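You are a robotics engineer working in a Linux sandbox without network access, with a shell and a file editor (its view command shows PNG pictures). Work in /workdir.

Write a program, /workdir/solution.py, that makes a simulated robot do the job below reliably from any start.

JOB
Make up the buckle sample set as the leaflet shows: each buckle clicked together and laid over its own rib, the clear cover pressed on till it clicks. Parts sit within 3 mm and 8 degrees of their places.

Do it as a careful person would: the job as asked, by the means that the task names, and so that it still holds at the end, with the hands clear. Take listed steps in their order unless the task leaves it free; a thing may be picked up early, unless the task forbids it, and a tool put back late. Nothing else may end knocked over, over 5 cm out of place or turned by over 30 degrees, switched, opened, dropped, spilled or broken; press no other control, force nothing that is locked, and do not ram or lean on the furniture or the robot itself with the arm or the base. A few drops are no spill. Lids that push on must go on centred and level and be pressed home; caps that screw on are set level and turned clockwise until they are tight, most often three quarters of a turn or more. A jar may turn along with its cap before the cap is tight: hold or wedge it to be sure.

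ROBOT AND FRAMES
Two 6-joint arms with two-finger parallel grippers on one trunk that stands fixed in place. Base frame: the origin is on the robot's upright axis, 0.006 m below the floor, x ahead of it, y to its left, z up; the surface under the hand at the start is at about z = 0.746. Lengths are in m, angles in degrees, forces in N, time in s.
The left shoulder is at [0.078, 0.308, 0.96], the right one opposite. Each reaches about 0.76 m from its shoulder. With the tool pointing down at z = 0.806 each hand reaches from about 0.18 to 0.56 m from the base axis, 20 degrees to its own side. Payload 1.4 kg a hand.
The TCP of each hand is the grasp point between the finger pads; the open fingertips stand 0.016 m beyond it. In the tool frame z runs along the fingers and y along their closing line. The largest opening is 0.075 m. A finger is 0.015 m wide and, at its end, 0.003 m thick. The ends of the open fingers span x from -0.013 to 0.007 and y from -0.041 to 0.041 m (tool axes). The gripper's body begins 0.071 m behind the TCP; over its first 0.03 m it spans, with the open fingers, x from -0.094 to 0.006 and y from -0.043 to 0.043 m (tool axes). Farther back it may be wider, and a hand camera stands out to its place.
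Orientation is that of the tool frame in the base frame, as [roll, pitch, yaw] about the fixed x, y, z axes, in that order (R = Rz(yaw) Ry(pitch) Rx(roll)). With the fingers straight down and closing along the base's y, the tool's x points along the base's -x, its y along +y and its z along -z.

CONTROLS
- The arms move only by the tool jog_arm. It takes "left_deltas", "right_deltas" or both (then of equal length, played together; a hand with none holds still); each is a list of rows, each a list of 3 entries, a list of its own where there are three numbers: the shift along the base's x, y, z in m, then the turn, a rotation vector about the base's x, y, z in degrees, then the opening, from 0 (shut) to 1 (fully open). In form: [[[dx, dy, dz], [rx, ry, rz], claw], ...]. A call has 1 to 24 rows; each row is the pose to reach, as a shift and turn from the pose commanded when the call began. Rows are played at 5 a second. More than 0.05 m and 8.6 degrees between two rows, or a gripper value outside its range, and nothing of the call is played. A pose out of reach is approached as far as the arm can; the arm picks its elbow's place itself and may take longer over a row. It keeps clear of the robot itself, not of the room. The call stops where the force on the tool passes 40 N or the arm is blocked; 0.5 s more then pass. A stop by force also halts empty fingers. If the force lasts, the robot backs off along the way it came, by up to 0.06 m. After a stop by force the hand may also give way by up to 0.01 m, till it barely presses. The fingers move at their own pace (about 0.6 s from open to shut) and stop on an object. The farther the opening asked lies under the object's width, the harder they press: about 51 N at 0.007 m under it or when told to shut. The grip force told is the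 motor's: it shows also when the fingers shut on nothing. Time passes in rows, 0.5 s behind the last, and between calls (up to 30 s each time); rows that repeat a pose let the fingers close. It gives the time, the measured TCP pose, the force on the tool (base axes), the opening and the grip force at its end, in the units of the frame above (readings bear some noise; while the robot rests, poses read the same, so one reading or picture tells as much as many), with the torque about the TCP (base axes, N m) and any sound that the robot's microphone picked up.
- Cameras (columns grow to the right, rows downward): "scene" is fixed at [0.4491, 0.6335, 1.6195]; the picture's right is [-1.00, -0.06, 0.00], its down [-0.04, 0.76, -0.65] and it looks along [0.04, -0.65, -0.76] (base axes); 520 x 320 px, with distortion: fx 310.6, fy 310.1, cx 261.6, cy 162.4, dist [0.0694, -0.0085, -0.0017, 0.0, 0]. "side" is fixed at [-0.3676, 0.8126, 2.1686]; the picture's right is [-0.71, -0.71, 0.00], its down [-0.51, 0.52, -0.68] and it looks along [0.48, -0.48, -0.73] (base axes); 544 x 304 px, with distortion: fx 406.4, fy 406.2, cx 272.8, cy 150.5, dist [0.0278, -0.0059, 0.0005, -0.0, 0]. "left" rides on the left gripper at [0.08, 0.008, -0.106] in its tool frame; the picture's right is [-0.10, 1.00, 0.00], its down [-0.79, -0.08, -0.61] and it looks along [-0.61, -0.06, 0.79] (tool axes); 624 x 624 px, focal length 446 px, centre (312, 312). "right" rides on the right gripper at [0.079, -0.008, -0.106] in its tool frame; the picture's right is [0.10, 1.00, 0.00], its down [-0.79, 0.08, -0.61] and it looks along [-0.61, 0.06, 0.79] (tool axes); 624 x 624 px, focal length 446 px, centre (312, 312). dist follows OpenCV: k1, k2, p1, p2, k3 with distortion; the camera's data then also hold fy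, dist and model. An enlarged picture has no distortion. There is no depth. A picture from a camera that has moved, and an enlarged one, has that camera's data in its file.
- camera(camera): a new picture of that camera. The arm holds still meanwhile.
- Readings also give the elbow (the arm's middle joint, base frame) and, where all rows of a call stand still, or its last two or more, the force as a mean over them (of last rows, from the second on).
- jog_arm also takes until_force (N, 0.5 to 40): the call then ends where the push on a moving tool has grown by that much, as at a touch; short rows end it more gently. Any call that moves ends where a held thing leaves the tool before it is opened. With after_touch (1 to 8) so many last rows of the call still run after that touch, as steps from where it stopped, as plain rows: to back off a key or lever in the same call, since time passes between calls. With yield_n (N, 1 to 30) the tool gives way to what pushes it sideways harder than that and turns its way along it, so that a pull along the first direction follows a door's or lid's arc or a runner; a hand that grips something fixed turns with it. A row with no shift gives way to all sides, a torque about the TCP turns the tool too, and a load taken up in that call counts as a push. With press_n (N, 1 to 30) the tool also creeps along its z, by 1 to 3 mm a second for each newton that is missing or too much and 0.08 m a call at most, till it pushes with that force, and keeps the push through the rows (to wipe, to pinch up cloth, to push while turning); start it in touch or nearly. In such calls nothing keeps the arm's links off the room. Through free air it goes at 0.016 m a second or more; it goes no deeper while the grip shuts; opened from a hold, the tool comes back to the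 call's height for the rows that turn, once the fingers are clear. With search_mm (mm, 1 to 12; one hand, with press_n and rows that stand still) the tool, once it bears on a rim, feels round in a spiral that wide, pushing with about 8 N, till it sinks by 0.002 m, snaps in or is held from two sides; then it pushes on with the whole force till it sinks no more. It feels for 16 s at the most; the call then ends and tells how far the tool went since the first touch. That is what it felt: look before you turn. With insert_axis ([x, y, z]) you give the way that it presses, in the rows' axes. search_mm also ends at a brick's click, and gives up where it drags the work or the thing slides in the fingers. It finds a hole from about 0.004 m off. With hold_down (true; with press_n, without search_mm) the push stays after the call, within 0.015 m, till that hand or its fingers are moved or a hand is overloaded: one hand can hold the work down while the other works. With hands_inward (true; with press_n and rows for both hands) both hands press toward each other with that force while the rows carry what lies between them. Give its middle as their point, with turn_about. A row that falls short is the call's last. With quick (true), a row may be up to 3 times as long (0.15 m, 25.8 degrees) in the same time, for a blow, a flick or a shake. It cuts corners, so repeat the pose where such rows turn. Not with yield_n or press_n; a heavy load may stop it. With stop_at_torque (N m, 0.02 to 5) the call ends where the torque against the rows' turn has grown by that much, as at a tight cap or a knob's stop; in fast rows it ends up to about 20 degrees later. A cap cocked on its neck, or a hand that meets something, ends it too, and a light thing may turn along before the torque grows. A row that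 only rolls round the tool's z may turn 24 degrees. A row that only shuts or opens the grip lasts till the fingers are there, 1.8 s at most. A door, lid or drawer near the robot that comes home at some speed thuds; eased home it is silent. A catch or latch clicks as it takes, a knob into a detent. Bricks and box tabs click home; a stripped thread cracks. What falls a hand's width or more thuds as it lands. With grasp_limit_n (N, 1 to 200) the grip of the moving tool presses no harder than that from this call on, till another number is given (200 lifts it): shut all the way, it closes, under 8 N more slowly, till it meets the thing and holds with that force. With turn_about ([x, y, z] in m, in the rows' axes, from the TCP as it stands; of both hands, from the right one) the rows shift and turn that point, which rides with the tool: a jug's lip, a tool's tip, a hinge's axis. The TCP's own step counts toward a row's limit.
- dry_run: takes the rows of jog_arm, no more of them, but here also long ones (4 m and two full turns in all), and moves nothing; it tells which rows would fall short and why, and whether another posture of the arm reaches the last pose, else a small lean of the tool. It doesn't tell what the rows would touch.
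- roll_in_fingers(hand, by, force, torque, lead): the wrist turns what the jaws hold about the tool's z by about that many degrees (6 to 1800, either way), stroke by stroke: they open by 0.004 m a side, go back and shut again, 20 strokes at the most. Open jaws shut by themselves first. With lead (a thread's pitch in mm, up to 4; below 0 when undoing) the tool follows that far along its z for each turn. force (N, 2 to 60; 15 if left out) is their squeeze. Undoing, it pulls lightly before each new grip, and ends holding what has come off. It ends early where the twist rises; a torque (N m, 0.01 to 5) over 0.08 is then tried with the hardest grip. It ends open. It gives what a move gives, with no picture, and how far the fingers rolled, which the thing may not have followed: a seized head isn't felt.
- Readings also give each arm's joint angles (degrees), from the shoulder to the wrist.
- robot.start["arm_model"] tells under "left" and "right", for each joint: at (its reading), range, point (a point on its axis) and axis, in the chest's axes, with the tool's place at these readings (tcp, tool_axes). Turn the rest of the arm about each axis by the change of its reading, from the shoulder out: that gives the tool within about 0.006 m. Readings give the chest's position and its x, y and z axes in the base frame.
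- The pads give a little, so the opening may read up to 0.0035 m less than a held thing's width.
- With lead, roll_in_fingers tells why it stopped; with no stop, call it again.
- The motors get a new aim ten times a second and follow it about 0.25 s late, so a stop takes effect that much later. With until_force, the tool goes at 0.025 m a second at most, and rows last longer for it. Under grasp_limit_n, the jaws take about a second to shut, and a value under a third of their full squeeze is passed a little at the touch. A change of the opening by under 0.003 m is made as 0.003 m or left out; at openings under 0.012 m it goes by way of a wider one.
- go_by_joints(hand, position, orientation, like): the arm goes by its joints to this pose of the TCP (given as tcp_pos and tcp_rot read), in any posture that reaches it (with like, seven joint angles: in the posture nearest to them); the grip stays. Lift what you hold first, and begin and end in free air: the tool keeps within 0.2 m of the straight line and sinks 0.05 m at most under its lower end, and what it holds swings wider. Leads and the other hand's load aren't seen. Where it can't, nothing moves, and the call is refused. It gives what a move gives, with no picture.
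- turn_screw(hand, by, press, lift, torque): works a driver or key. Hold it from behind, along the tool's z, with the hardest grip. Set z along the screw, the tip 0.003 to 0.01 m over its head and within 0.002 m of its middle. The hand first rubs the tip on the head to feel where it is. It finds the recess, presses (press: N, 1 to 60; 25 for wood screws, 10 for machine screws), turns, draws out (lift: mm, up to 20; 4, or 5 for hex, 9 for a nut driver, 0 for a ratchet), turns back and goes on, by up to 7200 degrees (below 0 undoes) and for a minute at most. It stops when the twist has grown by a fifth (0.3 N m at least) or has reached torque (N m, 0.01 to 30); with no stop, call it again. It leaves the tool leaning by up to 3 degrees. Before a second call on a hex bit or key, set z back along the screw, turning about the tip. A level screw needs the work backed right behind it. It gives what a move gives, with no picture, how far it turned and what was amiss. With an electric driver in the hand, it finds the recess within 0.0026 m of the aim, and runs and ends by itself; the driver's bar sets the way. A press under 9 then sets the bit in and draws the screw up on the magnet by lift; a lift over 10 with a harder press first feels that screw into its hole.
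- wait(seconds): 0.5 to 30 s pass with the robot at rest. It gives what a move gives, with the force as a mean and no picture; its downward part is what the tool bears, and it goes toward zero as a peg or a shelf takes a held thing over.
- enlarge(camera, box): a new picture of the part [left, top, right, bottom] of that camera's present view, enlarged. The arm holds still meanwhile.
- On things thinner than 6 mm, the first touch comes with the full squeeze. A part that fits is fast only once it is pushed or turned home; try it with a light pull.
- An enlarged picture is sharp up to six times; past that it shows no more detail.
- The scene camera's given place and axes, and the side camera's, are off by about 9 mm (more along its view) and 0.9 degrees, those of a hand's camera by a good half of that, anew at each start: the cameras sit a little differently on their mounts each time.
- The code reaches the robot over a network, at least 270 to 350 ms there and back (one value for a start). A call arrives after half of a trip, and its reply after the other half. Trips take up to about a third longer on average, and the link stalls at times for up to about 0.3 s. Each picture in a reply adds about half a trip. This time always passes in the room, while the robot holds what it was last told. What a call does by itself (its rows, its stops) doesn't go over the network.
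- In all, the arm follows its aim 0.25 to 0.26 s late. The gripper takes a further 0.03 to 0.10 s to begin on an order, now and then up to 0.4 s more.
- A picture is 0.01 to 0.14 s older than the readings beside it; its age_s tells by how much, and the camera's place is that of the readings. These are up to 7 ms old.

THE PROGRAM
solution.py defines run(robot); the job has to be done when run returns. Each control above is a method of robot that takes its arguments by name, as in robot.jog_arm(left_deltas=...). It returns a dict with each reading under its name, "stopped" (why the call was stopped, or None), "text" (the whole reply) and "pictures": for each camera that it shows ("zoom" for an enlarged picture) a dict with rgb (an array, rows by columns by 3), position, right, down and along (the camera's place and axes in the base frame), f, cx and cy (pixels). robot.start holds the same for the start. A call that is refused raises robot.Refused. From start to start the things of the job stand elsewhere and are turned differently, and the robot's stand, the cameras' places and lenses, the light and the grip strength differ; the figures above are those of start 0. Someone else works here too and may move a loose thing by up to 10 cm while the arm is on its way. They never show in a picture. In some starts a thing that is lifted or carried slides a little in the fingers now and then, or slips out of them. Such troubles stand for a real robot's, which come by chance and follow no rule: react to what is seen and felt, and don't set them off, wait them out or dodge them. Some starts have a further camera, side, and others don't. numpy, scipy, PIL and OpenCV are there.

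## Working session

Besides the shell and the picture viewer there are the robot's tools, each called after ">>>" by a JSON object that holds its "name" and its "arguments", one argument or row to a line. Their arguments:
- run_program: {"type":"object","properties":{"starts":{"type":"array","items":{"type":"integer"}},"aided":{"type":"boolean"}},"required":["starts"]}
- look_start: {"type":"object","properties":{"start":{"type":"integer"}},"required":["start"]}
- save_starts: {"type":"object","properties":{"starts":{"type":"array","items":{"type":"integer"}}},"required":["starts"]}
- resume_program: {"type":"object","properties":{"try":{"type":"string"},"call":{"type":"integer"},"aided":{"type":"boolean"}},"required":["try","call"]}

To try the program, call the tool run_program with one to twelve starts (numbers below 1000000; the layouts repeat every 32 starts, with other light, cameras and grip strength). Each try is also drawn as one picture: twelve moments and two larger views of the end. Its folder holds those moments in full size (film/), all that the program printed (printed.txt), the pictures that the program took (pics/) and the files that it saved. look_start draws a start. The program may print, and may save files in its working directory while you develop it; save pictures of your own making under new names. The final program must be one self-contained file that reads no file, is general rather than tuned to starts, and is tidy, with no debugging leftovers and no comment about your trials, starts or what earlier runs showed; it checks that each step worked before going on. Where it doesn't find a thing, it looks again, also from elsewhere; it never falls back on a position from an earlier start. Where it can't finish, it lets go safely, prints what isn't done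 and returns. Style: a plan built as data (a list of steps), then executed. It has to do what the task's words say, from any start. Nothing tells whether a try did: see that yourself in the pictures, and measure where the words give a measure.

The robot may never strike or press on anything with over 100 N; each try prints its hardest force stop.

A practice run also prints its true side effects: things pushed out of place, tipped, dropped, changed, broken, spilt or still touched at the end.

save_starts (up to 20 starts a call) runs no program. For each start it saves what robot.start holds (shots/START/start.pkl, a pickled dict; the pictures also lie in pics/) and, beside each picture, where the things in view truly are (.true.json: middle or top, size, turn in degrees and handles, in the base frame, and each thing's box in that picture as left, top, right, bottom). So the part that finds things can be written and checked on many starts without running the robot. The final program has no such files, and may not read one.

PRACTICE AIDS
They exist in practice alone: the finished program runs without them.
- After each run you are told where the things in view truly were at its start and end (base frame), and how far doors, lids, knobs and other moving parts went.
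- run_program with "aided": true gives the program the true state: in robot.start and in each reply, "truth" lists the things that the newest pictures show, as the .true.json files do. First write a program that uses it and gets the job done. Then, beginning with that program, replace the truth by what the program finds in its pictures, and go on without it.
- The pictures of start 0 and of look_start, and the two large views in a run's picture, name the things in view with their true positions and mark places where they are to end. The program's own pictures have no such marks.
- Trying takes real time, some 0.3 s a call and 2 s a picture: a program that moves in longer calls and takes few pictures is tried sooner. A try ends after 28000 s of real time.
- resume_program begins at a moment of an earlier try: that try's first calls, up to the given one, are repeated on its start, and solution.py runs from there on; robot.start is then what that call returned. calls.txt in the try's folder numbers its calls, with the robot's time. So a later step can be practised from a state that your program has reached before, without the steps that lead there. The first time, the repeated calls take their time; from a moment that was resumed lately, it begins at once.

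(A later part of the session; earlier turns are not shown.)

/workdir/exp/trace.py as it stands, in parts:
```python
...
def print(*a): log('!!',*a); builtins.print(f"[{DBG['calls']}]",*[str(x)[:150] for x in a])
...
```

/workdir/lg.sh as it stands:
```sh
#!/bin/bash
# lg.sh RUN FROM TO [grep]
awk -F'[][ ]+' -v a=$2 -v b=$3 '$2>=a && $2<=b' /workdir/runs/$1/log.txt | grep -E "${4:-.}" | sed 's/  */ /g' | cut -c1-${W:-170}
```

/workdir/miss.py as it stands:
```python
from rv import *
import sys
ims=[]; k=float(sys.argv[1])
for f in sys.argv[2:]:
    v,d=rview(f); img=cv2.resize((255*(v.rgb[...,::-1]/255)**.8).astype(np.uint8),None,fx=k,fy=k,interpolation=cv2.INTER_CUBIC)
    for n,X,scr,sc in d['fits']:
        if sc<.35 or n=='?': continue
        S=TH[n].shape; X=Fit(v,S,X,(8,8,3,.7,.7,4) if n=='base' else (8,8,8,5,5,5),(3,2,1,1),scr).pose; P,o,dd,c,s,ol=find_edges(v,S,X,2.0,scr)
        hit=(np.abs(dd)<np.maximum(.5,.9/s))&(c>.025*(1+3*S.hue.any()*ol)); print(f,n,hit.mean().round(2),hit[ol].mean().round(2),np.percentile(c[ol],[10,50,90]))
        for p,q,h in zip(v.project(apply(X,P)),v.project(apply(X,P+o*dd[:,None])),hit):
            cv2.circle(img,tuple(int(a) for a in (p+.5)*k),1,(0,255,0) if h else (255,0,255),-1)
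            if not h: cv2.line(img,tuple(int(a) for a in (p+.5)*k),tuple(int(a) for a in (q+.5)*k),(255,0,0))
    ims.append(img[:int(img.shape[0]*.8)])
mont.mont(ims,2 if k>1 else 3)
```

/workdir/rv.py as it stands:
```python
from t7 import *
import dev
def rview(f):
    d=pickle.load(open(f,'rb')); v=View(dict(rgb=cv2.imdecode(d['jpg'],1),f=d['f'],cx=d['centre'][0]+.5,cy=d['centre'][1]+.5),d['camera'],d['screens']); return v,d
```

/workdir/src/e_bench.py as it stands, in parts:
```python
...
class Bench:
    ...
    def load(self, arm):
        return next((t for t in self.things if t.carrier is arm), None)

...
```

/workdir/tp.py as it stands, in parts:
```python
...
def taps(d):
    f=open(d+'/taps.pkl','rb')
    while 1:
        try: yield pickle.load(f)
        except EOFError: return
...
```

```bash
cd /workdir && ./lg.sh 045_start90 95 172 | grep -v search | head -60; grep biases runs/045_start90/log.txt | tail -1
```

```text
[ 97 233] choose green housing ('right', 'yaw', 90, 'x', 0, 'tilt', 6, 65.0, None)
[102 247] locate r v039 green housing:0.99/158 [ 502.8 -28.7 -0.9 -134.8 0.5]
[104 253] land [-1.7 0.34 0.61] [ 0.43 0.38 -0.27] F [-1. -1.6 0.5]
[105 255] grip 40.0
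[106 255] take width 40.0 41
[108 260] watch v041 base:0.95/132 green housing:1.00/114 seat[-5.76 -2.67 23.53 0.53 1.78 -0.66] B [ 366.5 2.7 -1.3 -134. 0.3]
[112 268] watch v042 base:0.93/157 green housing:1.00/112 seat[-5.24 -0.09 25.07 0.56 1.89 -0.34] B [ 367.6 2.7 -2.7 -134. 0.4]
[115 274] watch v043 base:0.95/155 green housing:1.00/112 seat[-6.08 0.26 25.18 0.83 2.04 -0.4 ] B [ 367.9 2.4 -2.9 -133.9 0.4]
[117 277] watch v044 base:0.90/155 green housing:1.00/112 seat[-5.91 0.73 25.12 0.95 2.03 -0.4 ] B [ 368. 2.7 -2.8 -133.9 0.4]
[119 281] watch v045 base:0.93/107 green housing:1.00/118 seat[-1.52 0.04 14.25 0.46 0.06 -0.52] B [ 367.4 2.2 -3.8 -133.9 0.2]
[121 284] watch v046 base:0.94/126 green housing:1.00/115 seat[-3.52 0.17 19.97 0.64 0.83 -0.47] B [ 368.4 2.8 -2.8 -134. 0.2]
[123 287] watch v047 base:0.94/127 green housing:1.00/115 seat[-3.67 -0.28 19.99 0.46 0.84 -0.45] B [ 368.3 2.7 -2.6 -133.9 0.2]
[125 291] watch v048 base:0.92/108 green housing:1.00/120 seat[-1.18 -1.15 15.04 0.12 -0.29 -0.58] B [ 367.8 2.1 -4.2 -133.8 0.2]
[127 294] watch v049 base:0.94/125 green housing:1.00/116 seat[-2.91 -0.58 18.66 0.31 0.38 -0.43] B [ 368.4 2.9 -2.7 -133.9 0.2]
[129 298] watch v050 base:0.90/108 green housing:1.00/120 seat[-1.1 -1.33 15.21 0.12 -0.4 -0.63] B [ 368. 1.8 -4.3 -133.8 0.2]
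[131 301] watch v051 base:0.94/126 green housing:1.00/115 seat[-3.29 -0.54 18.98 0.36 0.28 -0.53] B [ 368. 2.3 -2.9 -133.8 0.2]
[133 305] watch v052 base:0.89/108 green housing:1.00/120 seat[-1.05 -1.27 15.04 0.09 -0.46 -0.55] B [ 368. 2.2 -4.3 -133.8 0.2]
[134 308] !! lay the green housing over its rib: the green housing does not go into its seat
[134 308] STEP let go safely cpu 33
[135 310] grip 40.0
[140 323] STEP lay the green housing over its rib cpu 33
[140 323] choose green housing ('right', 'yaw', 90, 'x', 0, 'tilt', 0, 65.0, None)
[142 325] locate r v053 green housing:1.00/141 [ 468.1 -60.3 -0.2 -134.2 0.5]
[145 334] land [0.7 1.97 1.81] [-0.37 -0.57 -0.31] F [-2.7 -0.6 -0.1]
[146 336] grip 40.1
[147 336] take width 40.1 41
[149 340] watch v055 base:0.96/135 green housing:1.00/119 seat[-6.73 -0.08 22.03 -0.44 1.59 0.22] B [ 367.9 3. -3.6 -134.2 0.2]
[151 344] watch v056 base:0.95/136 green housing:1.00/118 seat[-4.23 0.65 21.93 -0.27 0.98 0.18] B [ 368.2 3.6 -3.5 -134.2 0.1]
[153 346] watch v057 base:0.95/135 green housing:1.00/118 seat[-5.06 0.64 22.01 -0.38 0.92 -0.45] B [ 368.2 3.4 -3.5 -134.2 0.1]
[155 351] watch v058 base:0.95/149 green housing:1.00/122 seat[-2.9 -0.18 15.67 -0.68 -0.36 -0.88] B [ 367.3 2.6 -4.5 -133.8 0.2]
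[157 354] watch v059 base:0.95/149 green housing:1.00/122 seat[-2.85 -0.23 15.7 -0.69 -0.31 -0.84] B [ 367.9 2.9 -3.1 -133.8 0.2]
[160 358] watch v060 base:0.95/149 green housing:1.00/123 seat[-1.22 -0.21 15.67 -0.7 -0.32 0.34] B [ 368.1 3.1 -3.2 -133.9 0.2]
[162 362] watch v061 base:0.95/149 green housing:1.00/123 seat[-1.5 -0.39 15.91 -0.82 -0.73 0.13] B [ 367.4 2.6 -4.7 -133.8 0.2]
[164 365] watch v062 base:0.95/149 green housing:1.00/123 seat[-1.38 -0.43 15.93 -0.81 -0.61 0.21] B [ 368.2 2.9 -3.1 -133.9 0.2]
[166 369] watch v063 base:0.96/148 green housing:1.00/123 seat[-1.58 -0.47 15.92 -0.85 -0.85 0.11] B [ 367.5 2.8 -4.6 -133.7 0.2]
[168 372] watch v064 base:0.95/149 green housing:1.00/123 seat[-1.59 -0.36 15.71 -0.86 -0.71 0.2 ] B [ 368. 3.4 -3.1 -133.9 0.2]
[170 376] watch v065 base:0.95/148 green housing:1.00/123 seat[-1.76 -0.8 15.65 -1.04 -1.15 0.13] B [ 367.6 2.6 -4.5 -133.8 0.2]
[171 379] !! lay the green housing over its rib: the green housing does not go into its seat
[171 379] STEP let go safely cpu 37
[172 381] grip 40.1
[ 27   78]   biases {'left': array([-1.01,  0.84,  0.23, -1.37,  0.99,  0.46]), 'right': array([-0.77,  0.61,  0.65, -0.19, -0.6 , -0.6 ])} [447.77 -91.36 741.11   0.     0.    -4.02] misfit 1.5 [np.float64(0.98), np.float64(0.99)]
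```

```bash
cd /workdir && ./lg.sh 045_start78 58 300 | grep -v search | head -70; cat tp.py
```

```text
[ 60 156] locate l v028 red housing:1.00/139 [ 540.4 62. -2.5 -106.7 0.4]
[ 65 170] land [-2.34 1.3 -0.67] [ 0.78 0.6 -0.09] F [-2.7 0.9 -0.1]
[ 66 172] grip 0.0
[ 66 172] take width 0.0 34
[ 66 172] !! lay the red housing over its rib: the fingers missed the red housing
[ 66 172] STEP let go safely cpu 32
[ 68 176] STEP lay the red housing over its rib cpu 32
[ 68 176] choose red housing ('left', 'yaw', 90, 'x', 0, 'tilt', 16, 58.0, None)
[ 73 178] spot v032 missing ['red housing']
[ 73 178] locate l v032 red housing:0.19/117 red tongue:0.16/169 [ 540.4 62. -2.5 -106.7 0.4]
[ 73 178] take width 74.9 34
[ 73 178] !! lay the red housing over its rib: the red housing is not where it was
[ 73 178] STEP let go safely cpu 45
[ 75 197] STEP find the parts cpu 45
[ 80 204] spot v035 missing []
[ 80 204] base [ 342.9 -18.2 1.5 -140. 0.2]
[ 80 204] red housing [ 512. 151.4 0.9 -103.9 0.5]
[ 80 204] green housing [654.7 57.7 0.7 -95.9 0.8]
[ 80 204] black housing [ 449.5 106.6 1.1 -105.3 0.3]
[ 80 204] red tongue [ 408.7 -397.2 0.1 -103.1 0.4]
[ 80 204] green tongue [ 443.3 -315.8 -0.1 -78.5 0.1]
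[ 80 204] black tongue [ 541.1 -466.5 -0.2 -50.7 0.3]
[ 80 204] cover [ 630.3 -253.8 0.6 88.1 0.4]
[ 80 204] STEP lay the red housing over its rib cpu 46
[ 80 204] choose red housing ('left', 'yaw', 90, 'x', 0, 'tilt', 4, 58.0, None)
[ 82 212] locate l v036 red housing:0.98/140 [ 511.1 150.2 -2.9 -103.7 0.4]
[ 86 224] land [1.76 0.57 1.39] [ 0.52 -0.55 -0.29] F [-2. -0.1 0.2]
[ 87 226] grip 33.1
[ 88 226] take width 33.1 34
[ 90 231] watch v038 base:0.99/176 red housing:0.99/107 seat[-0.51 3.45 24.79 0.83 0.59 0.06] B [ 343.4 -18.7 -0.6 -140.1 0.2]
[ 95 240] watch v039 base:1.00/163 red housing:0.99/111 seat[-1.21 6.94 24.35 1.46 0.85 0.21] B [ 343.6 -18.7 -0.5 -140.1 0. ]
[ 97 244] watch v040 base:0.96/180 red housing:0.99/86 seat[ 0.1 1.04 0.62 -1.99 0.55 -0.72] B [ 340.4 -15.9 0.4 -139.2 0.2]
[101 252] locate l v041 base:1.00/201 red housing:1.00/112 seat[ 0.11 0.18 -0. -0. 0. -0.52]
[101 252] STEP lay the green housing over its rib cpu 48
[101 252] choose green housing ('left', 'yaw', 90, 'x', 0, 'tilt', 46, 65.0, array([ 486., -13., -139.]))
[103 257] locate l v042 green housing:1.00/131 [653.9 56.5 -2.8 -94.9 0.2]
[105 263] land [-1.17 -0.77 -0.8 ] [0.24 0.08 0.12] F [-0.5 0.6 0.8]
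[106 265] grip 40.3
[107 265] take width 40.3 41
[108 271] < jog_arm ['stopped in row 23 (left hand): the held thing left the tool; the commanded pose is now the measured one']
[108 271] !! lay the green housing over its rib: stopped in row 23 (left hand): the held thing left the tool; the commanded pose is now the measured one
[108 271] STEP let go safely cpu 48
[109 273] grip 0.0
[111 277] STEP find the parts cpu 48
[118 288] spot v046 missing []
[118 288] base [ 341.7 -17. -0.1 -138.9 0.2]
[118 288] red housing seat[ 0.11 0.18 -0. -0. 0. -0.52]
[118 288] green housing [ 500. -20. 1.3 -145.8 0.1]
[118 288] black housing [ 449.5 106.6 1.1 -105.3 0.3]
[118 288] red tongue [ 408.7 -397.2 0.1 -103.1 0.4]
[118 288] green tongue [ 443.3 -315.8 -0.1 -78.5 0.1]
[118 288] black tongue [ 541.1 -466.5 -0.2 -50.7 0.3]
[118 288] cover [ 630.3 -253.8 0.6 88.1 0.4]
[118 288] STEP lay the green housing over its rib cpu 52
[118 288] choose green housing ('right', 'yaw', 90, 'x', 0, 'tilt', 2, 65.0, None)
[121 300] locate r v047 green housing:1.00/145 [ 499.9 -21. 0.1 -145.6 0.2]
[141 350] land [-1.6 -4.46 -0.04] [ 1.72 -1.28 -0.34] F [-1. -0.3 -0.1]
[142 352] grip 40.3
[143 352] take width 40.3 41
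[145 358] watch v049 base:1.00/145 green housing:1.00/119 seat[-0.47 2.7 20.44 0.14 0.97 0.02] B [ 341.3 -16.6 0.7 -139.2 0.2]
[158 387] watch v050 base:0.99/156 green housing:1.00/112 seat[-5.99 4.69 20.4 1.19 1.33 -0.54] B [ 340.4 -17.9 0.5 -138.9 0.2]
[171 412] watch v051 base:0.99/154 green housing:1.00/113 seat[-4.51 5.3 19.65 1.18 1.14 -0.3 ] B [ 340.4 -17.5 0.7 -138.9 0.2]
[184 437] watch v052 base:0.99/176 green housing:1.00/113 seat[-4.24 6.13 18.6 2.05 0.9 -0.33] B [ 340.3 -18. 0.7 -138.7 0.2]
[197 464] watch v053 base:0.99/176 green housing:1.00/113 seat[-4.38 4.5 18.89 1.52 1.05 -0.28] B [ 340.5 -18.1 0.7 -138.8 0.2]
[211 494] watch v054 base:1.00/137 green housing:1.00/122 seat[ 0. 3.94 10.3 1.3 -0.6 0.23] B [ 340. -17.7 0.2 -138.6 0.2]
[213 497] watch v055 base:0.99/179 green housing:1.00/113 seat[-4.24 4.89 19.26 1.6 0.75 0.27] B [ 340.4 -18. 0.8 -138.8 0.2]
[226 523] watch v056 base:0.99/173 green housing:1.00/113 seat[-4.23 4.63 19.17 1.54 1.22 0.13] B [ 340.6 -18. 0.7 -138.8 0.2]
[239 549] watch v057 base:0.99/173 green housing:1.00/113 seat[-4.25 4.02 19.42 1.34 1.2 0.14] B [ 340.7 -17.6 0.8 -138.8 0.2]
[252 574] watch v058 base:1.00/176 green housing:1.00/114 seat[-4.46 3.35 19.64 1.12 1.19 0.06] B [ 340.6 -17.8 0.6 -138.8 0.2]
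[265 600] watch v059 base:0.99/174 green housing:1.00/114 seat[-4.16 6.59 18.52 2.14 1.04 0.14] B [ 340.7 -18. 0.7 -138.9 0.2]
import pickle,sys,numpy as np
np.set_printoptions(precision=2,suppress=True,linewidth=200,floatmode='fixed',sign=' ')
def taps(d):
    f=open(d+'/taps.pkl','rb')
    while 1:
        try: yield pickle.load(f)
        except EOFError: return
if __name__=='__main__':
  for t in taps('runs/'+sys.argv[1]):
    if int(sys.argv[2])<=t['call']<=int(sys.argv[3]): print(t['call'],t['moves'],f"h{t['too_high']:.0f}",t['miss'].round(1).tolist(),' '.join(f"j{j+1}:{t['step'][j]:.2f}/{t['th'][j]:.1f}>{t['went'][j]:.2f}" for j in range(6) if t['step'][j] or abs(t['went'][j])>.1))
```

```bash
cd /workdir && python3 tp.py 045_start78 121 175 | cut -c1-200; python3 - <<'E'
from tp import *
for t in taps('runs/045_start78'):
    if t['call'] in (130,150,160,170): print(t['q'],t['lead'],t['F'])
E
```

```text
123 0 h1 [2.5, 2.9, 0.1, 1.2, -0.5, -0.2] j3:0.00/1.6>-1.27 j4:-0.85/1.9>0.44 j5:0.51/1.5>-0.19
124 1 h7 [0.6, 2.2, 0.0, 1.2, -0.2, -0.3] j3:0.00/1.6>-1.22 j4:-0.39/2.1>0.59 j5:0.58/1.8>-0.21
127 4 h2 [-1.1, 3.1, 0.1, 1.9, -0.4, -0.3] j2:0.00/3.0>-0.15 j3:0.00/1.6>-1.76 j4:-0.20/2.4>1.22 j5:1.10/2.0>-0.20
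130 7 h3 [1.6, 2.9, 0.1, 1.3, -0.3, -0.3] j3:0.00/1.6>-1.41 j4:-0.67/2.6>0.48 j5:0.65/2.2>-0.20
132 9 h-2 [0.3, 3.6, 0.1, 1.7, -0.2, -0.3] j3:0.00/1.6>-0.83 j4:-0.52/2.9>0.18 j5:1.05/2.5>-0.10
133 10 h2 [-1.3, 3.1, 0.1, 1.7, 0.0, -0.3] j3:0.00/1.6>-2.48 j4:0.00/3.1>1.71 j5:1.12/2.8>-0.00
135 0 h1 [-1.0, 4.1, 0.2, 2.2, -0.4, -0.3] j3:0.00/1.6>-1.83 j4:-0.33/3.1>1.20 j5:1.34/3.0>-0.10
137 2 h-1 [-2.2, 4.7, 0.2, 2.6, -0.7, -0.2] j3:0.00/1.6>-1.87 j4:0.00/3.4>0.61 j5:1.65/3.0>0.00
146 0 h2 [-4.3, -2.3, 0.0, 0.0, 0.4, -0.0] j4:-0.97/3.4>0.08 j5:0.80/3.0>-0.20
147 1 h2 [-4.7, -2.8, 0.1, -0.2, 0.5, -0.1] j4:-1.06/3.6>-0.27 j5:0.98/3.0>-0.29
148 2 h2 [-3.5, -3.8, 0.0, -0.5, 0.2, -0.1] j4:-0.82/3.8>-0.30 j5:1.25/3.0>-0.30
150 4 h3 [-2.1, -2.5, 0.0, -0.7, 0.4, -0.4] j4:-0.36/3.8>-0.05 j5:0.79/3.0>-0.21 j6:0.42/1.8>0.29
151 5 h3 [-1.4, -3.4, 0.1, -0.9, 0.3, -0.1] j4:-0.37/3.8>-0.14 j5:1.05/3.0>-0.32
152 6 h2 [-0.6, -4.1, 0.1, -1.3, 0.1, -0.2] j5:1.21/3.0>-0.10 j6:0.55/1.9>0.30
153 7 h2 [0.1, -4.5, 0.1, -1.4, 0.0, 0.1] j5:1.32/3.0>-0.07
154 8 h2 [-0.1, -4.9, 0.1, -1.4, 0.1, 0.1] j5:1.46/3.0>-0.09 j6:0.26/2.1>0.10
156 10 h3 [0.1, -3.5, 0.0, -0.9, 0.1, 0.2] j5:1.03/3.0>-0.31
157 11 h2 [0.1, -4.1, 0.1, -1.3, 0.1, 0.1] j5:1.21/3.0>-0.20 j6:0.15/2.3>0.21
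159 0 h2 [1.3, -4.2, 0.1, -1.1, 0.1, 0.5] j5:1.26/3.0>-0.20 j6:-0.63/1.8>-0.91
160 1 h2 [0.1, -4.9, 0.1, -1.3, 0.1, -0.4] j5:1.47/3.0>-0.20 j6:0.20/2.2>0.10
161 2 h2 [0.3, -5.7, 0.1, -1.5, 0.0, -0.3] j5:1.69/3.0>-0.18
163 4 h2 [0.2, -4.1, 0.1, -1.0, 0.0, -0.2] j4:0.00/3.8>0.13 j5:1.20/3.0>-0.19
164 5 h2 [-0.3, -4.5, 0.1, -1.1, 0.2, -0.3] j5:1.33/3.0>-0.10 j6:0.43/2.3>0.20
166 7 h2 [0.2, -4.1, 0.1, -1.1, 0.1, 0.0] j5:1.22/3.0>-0.19
167 8 h2 [0.1, -4.7, 0.1, -1.2, 0.1, -0.0] j5:1.38/3.0>-0.11
169 10 h2 [-0.1, -4.1, 0.1, -1.0, 0.1, 0.0] j5:1.23/3.0>-0.07 j6:0.27/2.6>0.20
170 11 h2 [-0.1, -4.5, 0.1, -1.1, 0.2, 0.3] j5:1.35/3.0>-0.12 j6:0.24/2.6>0.20
173 1 h2 [0.5, -4.1, 0.1, -0.9, 0.1, 0.3] j4:0.00/3.8>0.18 j5:1.21/3.0>-0.10
174 2 h2 [-0.1, -4.4, 0.1, -0.9, 0.2, 0.3] j5:1.29/3.0>-0.10 j6:0.24/2.7>0.30
[27.04 71.34 37.66 69.12 -2.98 82.35] [ 0.20 -0.78  0.80 -0.71  1.50  0.69] [-0.40 -0.60 -0.40]
[35.56 40.95 92.53 46.08 -3.87 82.75] [ 0.34 -0.39  0.02  0.12  1.23  1.01] [-1.20  0.20 -1.80]
[35.60 40.90 92.56 45.84 -4.79 82.64] [ 0.32 -0.38 -0.13  0.66  1.00  1.16] [-0.50 -0.90 -0.80]
[35.58 40.87 92.72 45.91 -4.66 83.25] [ 0.35 -0.40 -0.08  0.51  0.87  0.48] [ 1.30  0.20 -0.40]
```

```bash
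cd /workdir && python3 miss.py 1.3 runs/045_start90/v041.pkl runs/045_start90/v045.pkl runs/045_start90/v060.pkl runs/045_start90/v061.pkl
```

```text
runs/045_start90/v041.pkl base 0.92 0.98 [0.94 1.   1.06]
runs/045_start90/v041.pkl green housing 1.0 1.0 [0.5  0.65 0.87]
runs/045_start90/v045.pkl base 0.88 0.95 [0.27 0.99 1.04]
runs/045_start90/v045.pkl green housing 1.0 1.0 [0.49 0.6  0.87]
runs/045_start90/v060.pkl base 0.95 1.0 [0.88 0.96 1.03]
runs/045_start90/v060.pkl green housing 1.0 1.0 [0.49 0.6  0.89]
runs/045_start90/v061.pkl base 0.95 1.0 [0.87 0.97 1.03]
runs/045_start90/v061.pkl green housing 1.0 1.0 [0.49 0.59 0.91]
```

View /workdir/pics/m.png

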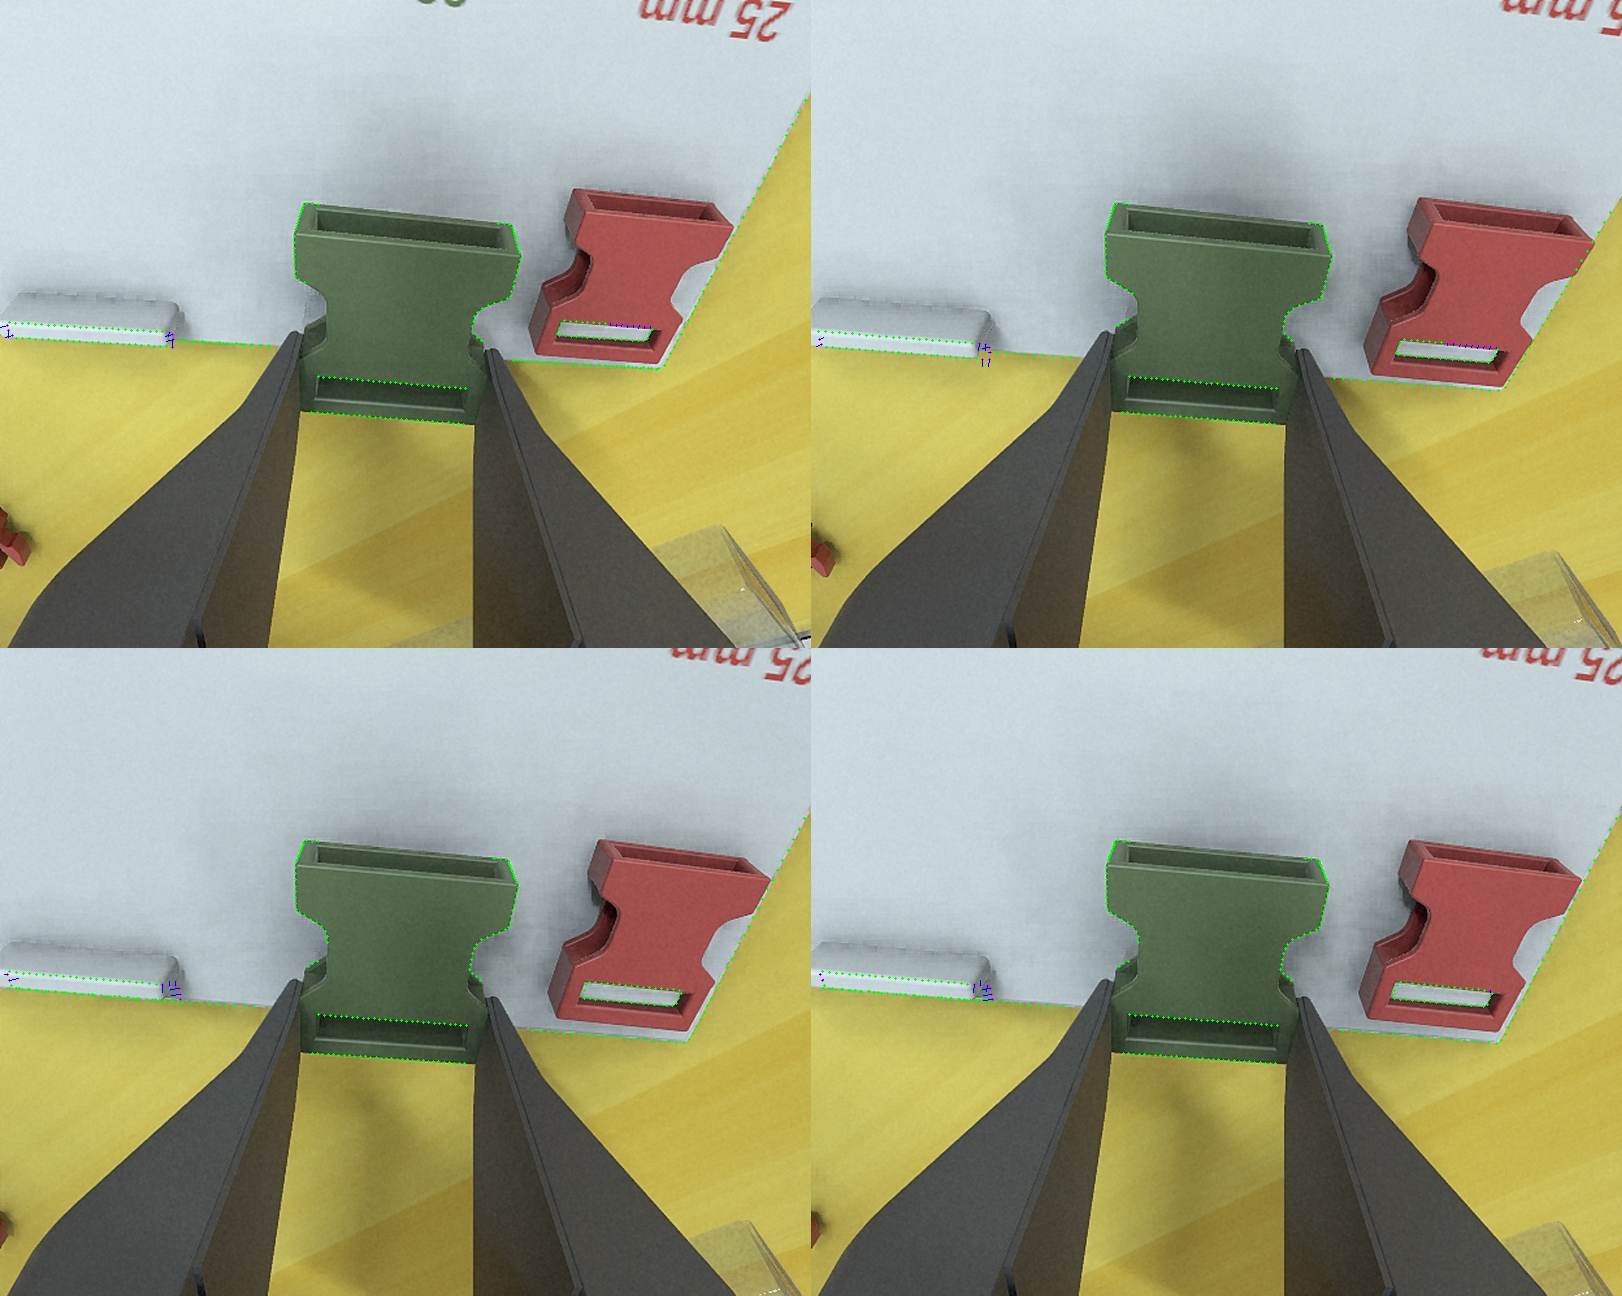

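```bash
cd /workdir; cat > t37.py <<'E'
import pickle,glob,sys,numpy as np
from tp import taps
def moves(d):
    f=open(d+'/moves.pkl','rb')
    while 1:
        try: yield pickle.load(f)
        except EOFError: return
for d in sorted(glob.glob('runs/04[245]*')):
  for h in ('right',):
    out=d[5:]+' '
    for j in (2,3,4,5):
        A=[];y=[]
        for hand,fn,q0,path,q1,e,F,Tq in moves(d):
            if hand!=h or fn not in('travel','slide'): continue
            P=np.vstack([q0,path])[:,j]; lead=0; turned=P[0]; far=0
            for q in P[1:]:
                if abs(q-turned)>.25:
                    s=np.sign(q-turned); far=abs(q-turned)+(far if s==lead else 0); lead=s; turned=q
            if far<2.5: continue
            q6=np.radians(path[-1][5]); A.append([1,lead,np.sin(q6) if j>3 else np.cos(q6)]); y.append(q1[j]-path[-1][j])
        x=np.linalg.lstsq(np.array(A),np.array(y),rcond=None)[0]; out+=f'| j{j+1} n{len(y)} {x[0]:+.2f} {x[1]:+.2f} {x[2]:+.2f} sd {np.std(np.array(A)@x-y):.2f} '
    print(out)
E
python3 t37.py
```

```text
042_start58 | j3 n5 +0.03 -0.13 +0.01 sd 0.10 | j4 n6 +0.30 +0.03 -0.12 sd 0.08 | j5 n5 +0.05 -0.23 +0.03 sd 0.09 | j6 n6 +0.07 +0.15 -0.01 sd 0.07 
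042_start59 | j3 n34 +0.12 -0.22 -0.02 sd 0.22 | j4 n40 +0.22 +0.08 -0.16 sd 0.16 | j5 n12 +0.14 -0.46 -0.02 sd 0.12 | j6 n38 +0.03 +0.10 +0.04 sd 0.10 
042_start60 | j3 n25 +0.02 -0.06 +0.11 sd 0.21 | j4 n28 +0.28 +0.17 -0.20 sd 0.20 | j5 n12 +0.08 -0.23 +0.05 sd 0.16 | j6 n32 +0.09 +0.17 +0.02 sd 0.12 
042_start61 | j3 n24 +0.00 +0.09 +0.21 sd 0.31 | j4 n27 +0.26 -0.14 -0.26 sd 0.20 | j5 n5 +0.09 -0.44 -0.13 sd 0.17 | j6 n28 +0.10 -0.09 -0.01 sd 0.12 
042_start62 | j3 n29 +0.14 +0.03 -0.13 sd 0.34 | j4 n34 +0.23 +0.08 -0.14 sd 0.21 | j5 n11 +0.13 -0.22 -0.00 sd 0.10 | j6 n36 +0.12 +0.12 -0.01 sd 0.14 
042_start63 | j3 n23 -0.11 +0.00 -0.03 sd 0.42 | j4 n28 +0.44 -0.09 -0.16 sd 0.24 | j5 n11 +0.16 -0.38 +0.10 sd 0.14 | j6 n32 +0.02 +0.09 +0.05 sd 0.14 
042_start64 | j3 n25 +0.45 -0.11 -0.32 sd 0.22 | j4 n27 -0.14 -0.16 +0.17 sd 0.23 | j5 n10 +0.07 -0.24 -0.11 sd 0.07 | j6 n33 +0.14 -0.09 +0.02 sd 0.15 
042_start65 | j3 n35 +0.08 -0.36 +0.09 sd 0.40 | j4 n34 +0.00 -0.14 +0.09 sd 0.24 | j5 n12 +0.05 -0.35 -0.03 sd 0.12 | j6 n37 +0.17 -0.07 -0.02 sd 0.14 
042_start66 | j3 n26 +0.39 +0.02 -0.03 sd 0.36 | j4 n23 -0.08 +0.01 +0.05 sd 0.24 | j5 n12 +0.02 -0.07 -0.04 sd 0.15 | j6 n30 +0.09 +0.17 +0.00 sd 0.15 
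042_start67 | j3 n27 +0.21 -0.11 -0.12 sd 0.31 | j4 n34 +0.12 -0.15 -0.05 sd 0.16 | j5 n5 +0.14 -0.12 -0.03 sd 0.05 | j6 n35 +0.02 -0.07 +0.05 sd 0.15 
044_start58 | j3 n32 +0.21 -0.18 -0.09 sd 0.58 | j4 n39 +0.12 +0.08 +0.22 sd 0.41 | j5 n23 -0.14 -0.30 +0.58 sd 0.36 | j6 n36 -0.05 +0.23 -0.35 sd 0.27 
044_start68 | j3 n34 +0.22 -0.14 +0.03 sd 0.22 | j4 n31 -0.19 -0.15 +0.14 sd 0.23 | j5 n16 +0.07 -0.36 -0.03 sd 0.13 | j6 n37 +0.14 +0.17 +0.02 sd 0.11 
044_start69 | j3 n21 +0.26 -0.07 -0.13 sd 0.24 | j4 n25 +0.07 +0.12 +0.01 sd 0.18 | j5 n6 -0.00 -0.13 -0.03 sd 0.05 | j6 n32 +0.06 +0.02 +0.07 sd 0.11 
044_start70 | j3 n30 +0.00 -0.13 +0.20 sd 0.31 | j4 n31 +0.04 -0.10 -0.09 sd 0.23 | j5 n4 +0.08 -0.35 -0.17 sd 0.02 | j6 n32 +0.12 +0.08 -0.01 sd 0.11 
044_start71 | j3 n27 -0.01 -0.08 +0.10 sd 0.31 | j4 n27 +0.13 -0.22 +0.01 sd 0.19 | j5 n13 +0.02 -0.12 -0.04 sd 0.08 | j6 n34 +0.06 +0.04 +0.08 sd 0.12 
044_start72 | j3 n28 -0.12 -0.22 +0.17 sd 0.34 | j4 n32 +0.26 -0.24 -0.06 sd 0.26 | j5 n9 +0.09 -0.16 +0.02 sd 0.06 | j6 n35 +0.06 +0.02 +0.06 sd 0.12 
044_start73 | j3 n24 +0.58 -0.23 -0.18 sd 0.30 | j4 n28 -0.12 +0.07 +0.03 sd 0.22 | j5 n9 +0.12 -0.41 -0.05 sd 0.14 | j6 n33 +0.10 -0.00 +0.07 sd 0.13 
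044_start74 | j3 n28 +0.19 -0.16 -0.18 sd 0.33 | j4 n33 +0.16 +0.15 -0.05 sd 0.24 | j5 n8 +0.15 -0.40 -0.03 sd 0.13 | j6 n32 +0.07 +0.12 -0.09 sd 0.11 
044_start75 | j3 n29 +0.12 +0.06 -0.08 sd 0.51 | j4 n31 -0.02 +0.04 +0.08 sd 0.41 | j5 n14 +0.10 -0.38 -0.01 sd 0.16 | j6 n35 +0.11 +0.00 -0.07 sd 0.13 
044_start76 | j3 n32 +0.09 +0.01 -0.12 sd 0.27 | j4 n33 +0.22 -0.05 -0.05 sd 0.22 | j5 n5 +0.14 -0.22 +0.14 sd 0.15 | j6 n32 +0.09 +0.15 -0.00 sd 0.09 
045_start77 | j3 n30 +0.05 -0.16 +0.11 sd 0.27 | j4 n31 +0.05 +0.14 +0.02 sd 0.20 | j5 n9 +0.06 -0.38 +0.07 sd 0.14 | j6 n33 +0.04 -0.01 +0.03 sd 0.11 
045_start78 | j3 n19 -0.31 -0.06 +0.75 sd 0.62 | j4 n18 +0.83 -0.27 -1.09 sd 0.54 | j5 n48 -0.15 -0.31 -0.77 sd 0.13 | j6 n16 -0.02 +0.06 -0.24 sd 0.24 
045_start79 | j3 n79 +0.25 -0.81 -1.00 sd 0.82 | j4 n83 -0.39 -0.87 +1.66 sd 1.38 | j5 n21 +0.10 -0.15 -0.02 sd 0.14 | j6 n56 +0.12 +0.12 +0.01 sd 0.16 
045_start80 | j3 n27 +0.14 -0.21 -0.06 sd 0.25 | j4 n27 +0.02 -0.04 +0.08 sd 0.17 | j5 n14 +0.16 -0.10 -0.06 sd 0.11 | j6 n32 +0.04 +0.00 +0.00 sd 0.10 
045_start81 | j3 n33 +0.52 -0.27 -0.19 sd 0.84 | j4 n26 +0.01 -0.25 -0.28 sd 0.81 | j5 n9 +0.11 -0.21 +0.06 sd 0.16 | j6 n32 +0.03 -0.04 -0.09 sd 0.28 
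045_start82 | j3 n35 -0.06 -0.14 +0.03 sd 0.42 | j4 n30 +0.13 +0.07 -0.11 sd 0.30 | j5 n9 +0.05 -0.49 -0.01 sd 0.13 | j6 n37 +0.08 +0.07 -0.02 sd 0.16 
045_start83 | j3 n39 +0.02 -0.13 +0.04 sd 0.40 | j4 n35 +0.25 +0.10 -0.19 sd 0.31 | j5 n16 +0.01 -0.30 +0.00 sd 0.12 | j6 n42 +0.05 +0.01 +0.06 sd 0.13 
045_start84 | j3 n30 +0.02 -0.15 +0.10 sd 0.29 | j4 n29 +0.27 -0.06 -0.37 sd 0.56 | j5 n8 +0.06 -0.18 -0.14 sd 0.07 | j6 n35 +0.07 +0.14 +0.11 sd 0.12 
045_start85 | j3 n28 +0.66 -0.21 -0.22 sd 0.52 | j4 n30 -0.06 +0.05 -0.07 sd 0.30 | j5 n15 +0.09 -0.40 -0.07 sd 0.11 | j6 n36 +0.03 +0.01 +0.02 sd 0.17 
045_start86 | j3 n27 +0.09 -0.24 +0.08 sd 0.33 | j4 n31 +0.10 +0.06 +0.05 sd 0.18 | j5 n14 +0.05 -0.33 -0.01 sd 0.09 | j6 n36 +0.08 +0.07 +0.04 sd 0.13 
045_start87 | j3 n38 +0.32 -0.18 -0.17 sd 0.33 | j4 n32 -0.11 -0.19 +0.18 sd 0.24 | j5 n15 +0.00 -0.34 +0.05 sd 0.17 | j6 n42 +0.06 +0.09 +0.03 sd 0.12 
045_start90 | j3 n15 -0.35 +0.05 +0.50 sd 0.66 | j4 n22 +0.45 +0.16 -0.36 sd 0.40 | j5 n5 +0.07 -0.23 -0.05 sd 0.01 | j6 n19 +0.18 +0.25 -0.12 sd 0.15 
```

```bash
cd /workdir && sed -i "s/for h in ('right',)/for h in sys.argv[1:2]/" t37.py && python3 t37.py left | awk '{print $1,"j3",$5,$9,"j4",$13,$17,"j5",$21,$23,$25,"j6",$29,$33}' | tail -22; ./lg.sh 045_start79 590 760 | grep -v "search\|housing s\|tongue s" | head -70
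```

```text
044_start58 j3 +0.17 0.22 j4 +0.08 0.22 j5 +0.00 -0.02 0.05 j6 +0.09 0.12
044_start68 j3 +0.06 0.29 j4 +0.10 0.26 j5 +0.07 -0.03 0.12 j6 +0.14 0.11
044_start69 j3 +0.07 0.19 j4 -0.10 0.19 j5 +0.02 -0.12 0.04 j6 +0.14 0.08
044_start70 j3 -0.00 0.28 j4 +0.30 0.23 j5 +0.03 -0.09 0.15 j6 +0.05 0.09
044_start71 j3 +0.44 0.23 j4 -0.04 0.27 j5 +0.01 -0.08 0.14 j6 +0.09 0.15
044_start72 j3 -0.19 0.24 j4 +0.45 0.24 j5 +0.03 +0.04 0.09 j6 +0.12 0.13
044_start73 j3 +0.24 0.17 j4 +0.05 0.17 j5 +0.06 -0.02 0.11 j6 +0.03 0.13
044_start74 j3 +0.04 0.15 j4 -0.06 0.15 j5 +0.02 +0.01 0.00 j6 +0.15 0.13
044_start75 j3 +0.19 0.38 j4 +0.02 0.28 j5 +0.05 -0.17 0.07 j6 +0.07 0.14
044_start76 j3 +0.45 0.32 j4 -0.05 0.37 j5 -0.04 -0.19 0.07 j6 +0.03 0.12
045_start77 j3 +0.11 0.26 j4 -0.00 0.22 j5 +0.07 -0.09 0.14 j6 +0.16 0.13
045_start78 j3 -0.27 0.44 j4 +0.46 0.29 j5 +0.04 -0.13 0.10 j6 +0.13 0.17
045_start79 j3 -0.59 0.79 j4 +0.21 0.51 j5 +0.02 -0.02 0.11 j6 -0.01 0.22
045_start80 j3 +0.10 0.21 j4 +0.10 0.18 j5 +0.01 -0.08 0.09 j6 +0.07 0.10
045_start81 j3 +0.21 0.23 j4 +0.08 0.21 j5 +0.10 +0.10 0.00 j6 +0.03 0.14
045_start82 j3 -0.26 0.32 j4 +0.20 0.16 j5 +0.07 +0.06 0.03 j6 +0.07 0.12
045_start83 j3 +0.86 0.38 j4 -0.29 0.40 j5 +0.02 +0.00 0.06 j6 +0.16 0.07
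045_start84 j3 +0.17 0.29 j4 +0.30 0.24 j5 +0.03 +0.06 0.17 j6 +0.09 0.11
045_start85 j3 +0.14 0.43 j4 -0.08 0.35 j5 +0.13 -0.05 0.00 j6 -0.00 0.12
045_start86 j3 -0.22 0.34 j4 +0.34 0.27 j5 +0.12 +0.06 0.09 j6 +0.05 0.12
045_start87 j3 +0.39 0.33 j4 +0.15 0.22 j5 +0.07 -0.09 0.03 j6 +0.15 0.14
045_start90 j3 -0.55 0.24 j4 +0.27 0.21 j5 +0.00 -0.12 0.14 j6 +0.17 0.06
[590 1359] land [-2.48 0.72 -3.45] [ 0.42 0.73 -0.3 ] F [ 3.2 -0.5 1.1]
[591 1361] grip 47.3
[592 1361] take width 47.3 47.6
[597 1376] choose cover ('right', 'yaw', 270, 'x', 0, 'tilt', 0, 71.6, None)
[599 1380] locate r v118 cover:0.97/234 [ 470.4 -119.4 0.2 40.9 0.2]
[601 1386] land [-0.41 2.41 -0.25] [ 0.03 -0.19 -0.24] F [0.3 0. 0. ]
[602 1388] grip 47.3
[603 1388] take width 47.3 47.6
[605 1398] < jog_arm ['stopped in row 9 (right hand): the held thing left the tool; the commanded pose is now the measured one']
[605 1398] !! press the cover on: stopped in row 9 (right hand): the held thing left the tool; the commanded pose is now the measured one
[605 1398] STEP let go safely cpu 81
[606 1400] grip 0.0
[608 1404] STEP find the parts cpu 81
[619 1415] spot v126 missing ['cover']
[621 1415] spot v128 missing []
[621 1415] base [ 360.9 -25.8 0.1 -138.9 0.2]
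[621 1415] cover seat[-11.12 59.04 3.47 -9.29 -7.52 -67.37]
[621 1415] STEP clear the base cpu 84
[621 1415] choose cover ('right', 'yaw', 270, 'x', 0, 'tilt', 0, 71.6, array([ 440., -150., -146.]))
[624 1429] locate r v129 base:0.74/498 cover:0.44/190 ?:0.95/80 seat[-22.12 61.37 14.85 -6.26 -2.54 -71.71]
[626 1437] land [-1.21 -0.94 0.28] [-0.35 0.06 -0.01] F [-0.7 -2. 0.6]
[627 1439] grip 48.6
[628 1439] take width 48.6 47.6
[629 1442] < jog_arm ['stopped in row 7 (right hand): the held thing left the tool; the commanded pose is now the measured one']
[629 1442] !! clear the base: stopped in row 7 (right hand): the held thing left the tool; the commanded pose is now the measured one
[629 1442] STEP let go safely cpu 87
[630 1444] grip 0.0
[632 1449] STEP find the parts cpu 87
[643 1459] spot v137 missing []
[643 1459] base [ 360.5 -24.2 -0.1 -138.8 0.3]
[643 1459] cover seat[ 77.73 -23.8 12.27 1.81 0.43 -84.14]
[643 1459] STEP clear the base cpu 90
[643 1459] choose cover ('right', 'yaw', 270, 'x', 0, 'tilt', 0, 71.6, array([ 260., -210., 137.]))
[645 1470] locate r v138 base:0.91/591 cover:0.45/133 ?:0.69/61 seat[-97.37 32.17 19.43 -0.2 -2.23 -0.3 ]
[645 1470] take width 74.6 47.6
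[645 1470] STEP clear the base cpu 93
[645 1470] choose cover ('right', 'yaw', 270, 'x', 0, 'tilt', 0, 71.6, array([260., 90., 41.]))
[653 1479] spot v145 missing ['cover']
[653 1479] locate r v145 cover:0.43/152 seat[-97.37 32.17 19.43 -0.2 -2.23 -0.3 ]
[653 1479] take width 74.6 47.6
[653 1479] !! clear the base: the cover is not where it was
[653 1479] STEP let go safely cpu 100
[655 1494] STEP find the parts cpu 100
[660 1499] spot v149 missing []
[660 1499] base [ 359.6 -24.3 -0.2 -138.8 0.4]
[660 1499] cover [161.1 -11.9 7.8 90. 3.1]
[660 1499] STEP check the housings cpu 102
[662 1508] locate r v150 base:0.95/361 red housing:1.00/75 green housing:0.99/71 black housing:0.94/66 seat[ 0.61 -0.14 0. -0. 0. 0.01]
[662 1508] inspect seat[ 0.1 0.1 -0. -0. -0. 0.05] seat[-0.36 0.44 0. 0. 0. -0.52] seat[ 0.61 -0.14 0. -0. 0. 0.01]
[662 1508] STEP press the cover on cpu 102
[662 1508] choose cover None
[662 1508] drag False [161.1 -11.9 7.8 90. 3.1]
[662 1508] choose base ('right', 'yaw', 180, 'x', -9, 'tilt', 0, 28.7, array([ 350., -30., -139.]))
[664 1515] locate r v151 base:0.89/319 [ 358.7 -24.1 -0.3 -138.9 0.3]
[689 1600] land [16.51 3.69 49.04] [ 2.4 -2.5 -0.03] F [-0.7 -1.3 12.1]
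[689 1600] take width 29.1 4.7
[689 1600] !! press the cover on: the right hand does not come to its place
[689 1600] STEP let go safely cpu 104
[691 1604] STEP check the housings cpu 104
[693 1609] locate r v152 base:0.92/143 red housing:1.00/76 green housing:1.00/71 black housing:0.93/73 seat[ 1.41 0.41 -0. -0. 0. 1.35]
[693 1609] inspect seat[ 0.08 0.13 0. -0. -0. -0.11] seat[-0.09 0.39 0. 0. 0. -0.25] seat[ 1.41 0.41 -0. -0. 0. 1.35]
[693 1609] STEP press the cover on cpu 105
[693 1609] choose cover None
[693 1609] drag False [161.1 -11.9 7.8 90. 3.1]
[693 1609] choose base ('right', 'yaw', 180, 'x', -9, 'tilt', 0, 28.7, array([ 350., 0., -138.]))
[695 1617] locate r v153 base:0.95/319 [ 345.7 -10.3 -0.1 -137.8 0.2]
[720 1700] land [13.5 3.94 47.55] [ 2.12 -2.23 0.1 ] F [-0.7 -1.1 11. ]
[720 1700] take width 29.1 4.7
[720 1700] !! press the cover on: the right hand does not come to its place
[720 1700] STEP let go safely cpu 107
```

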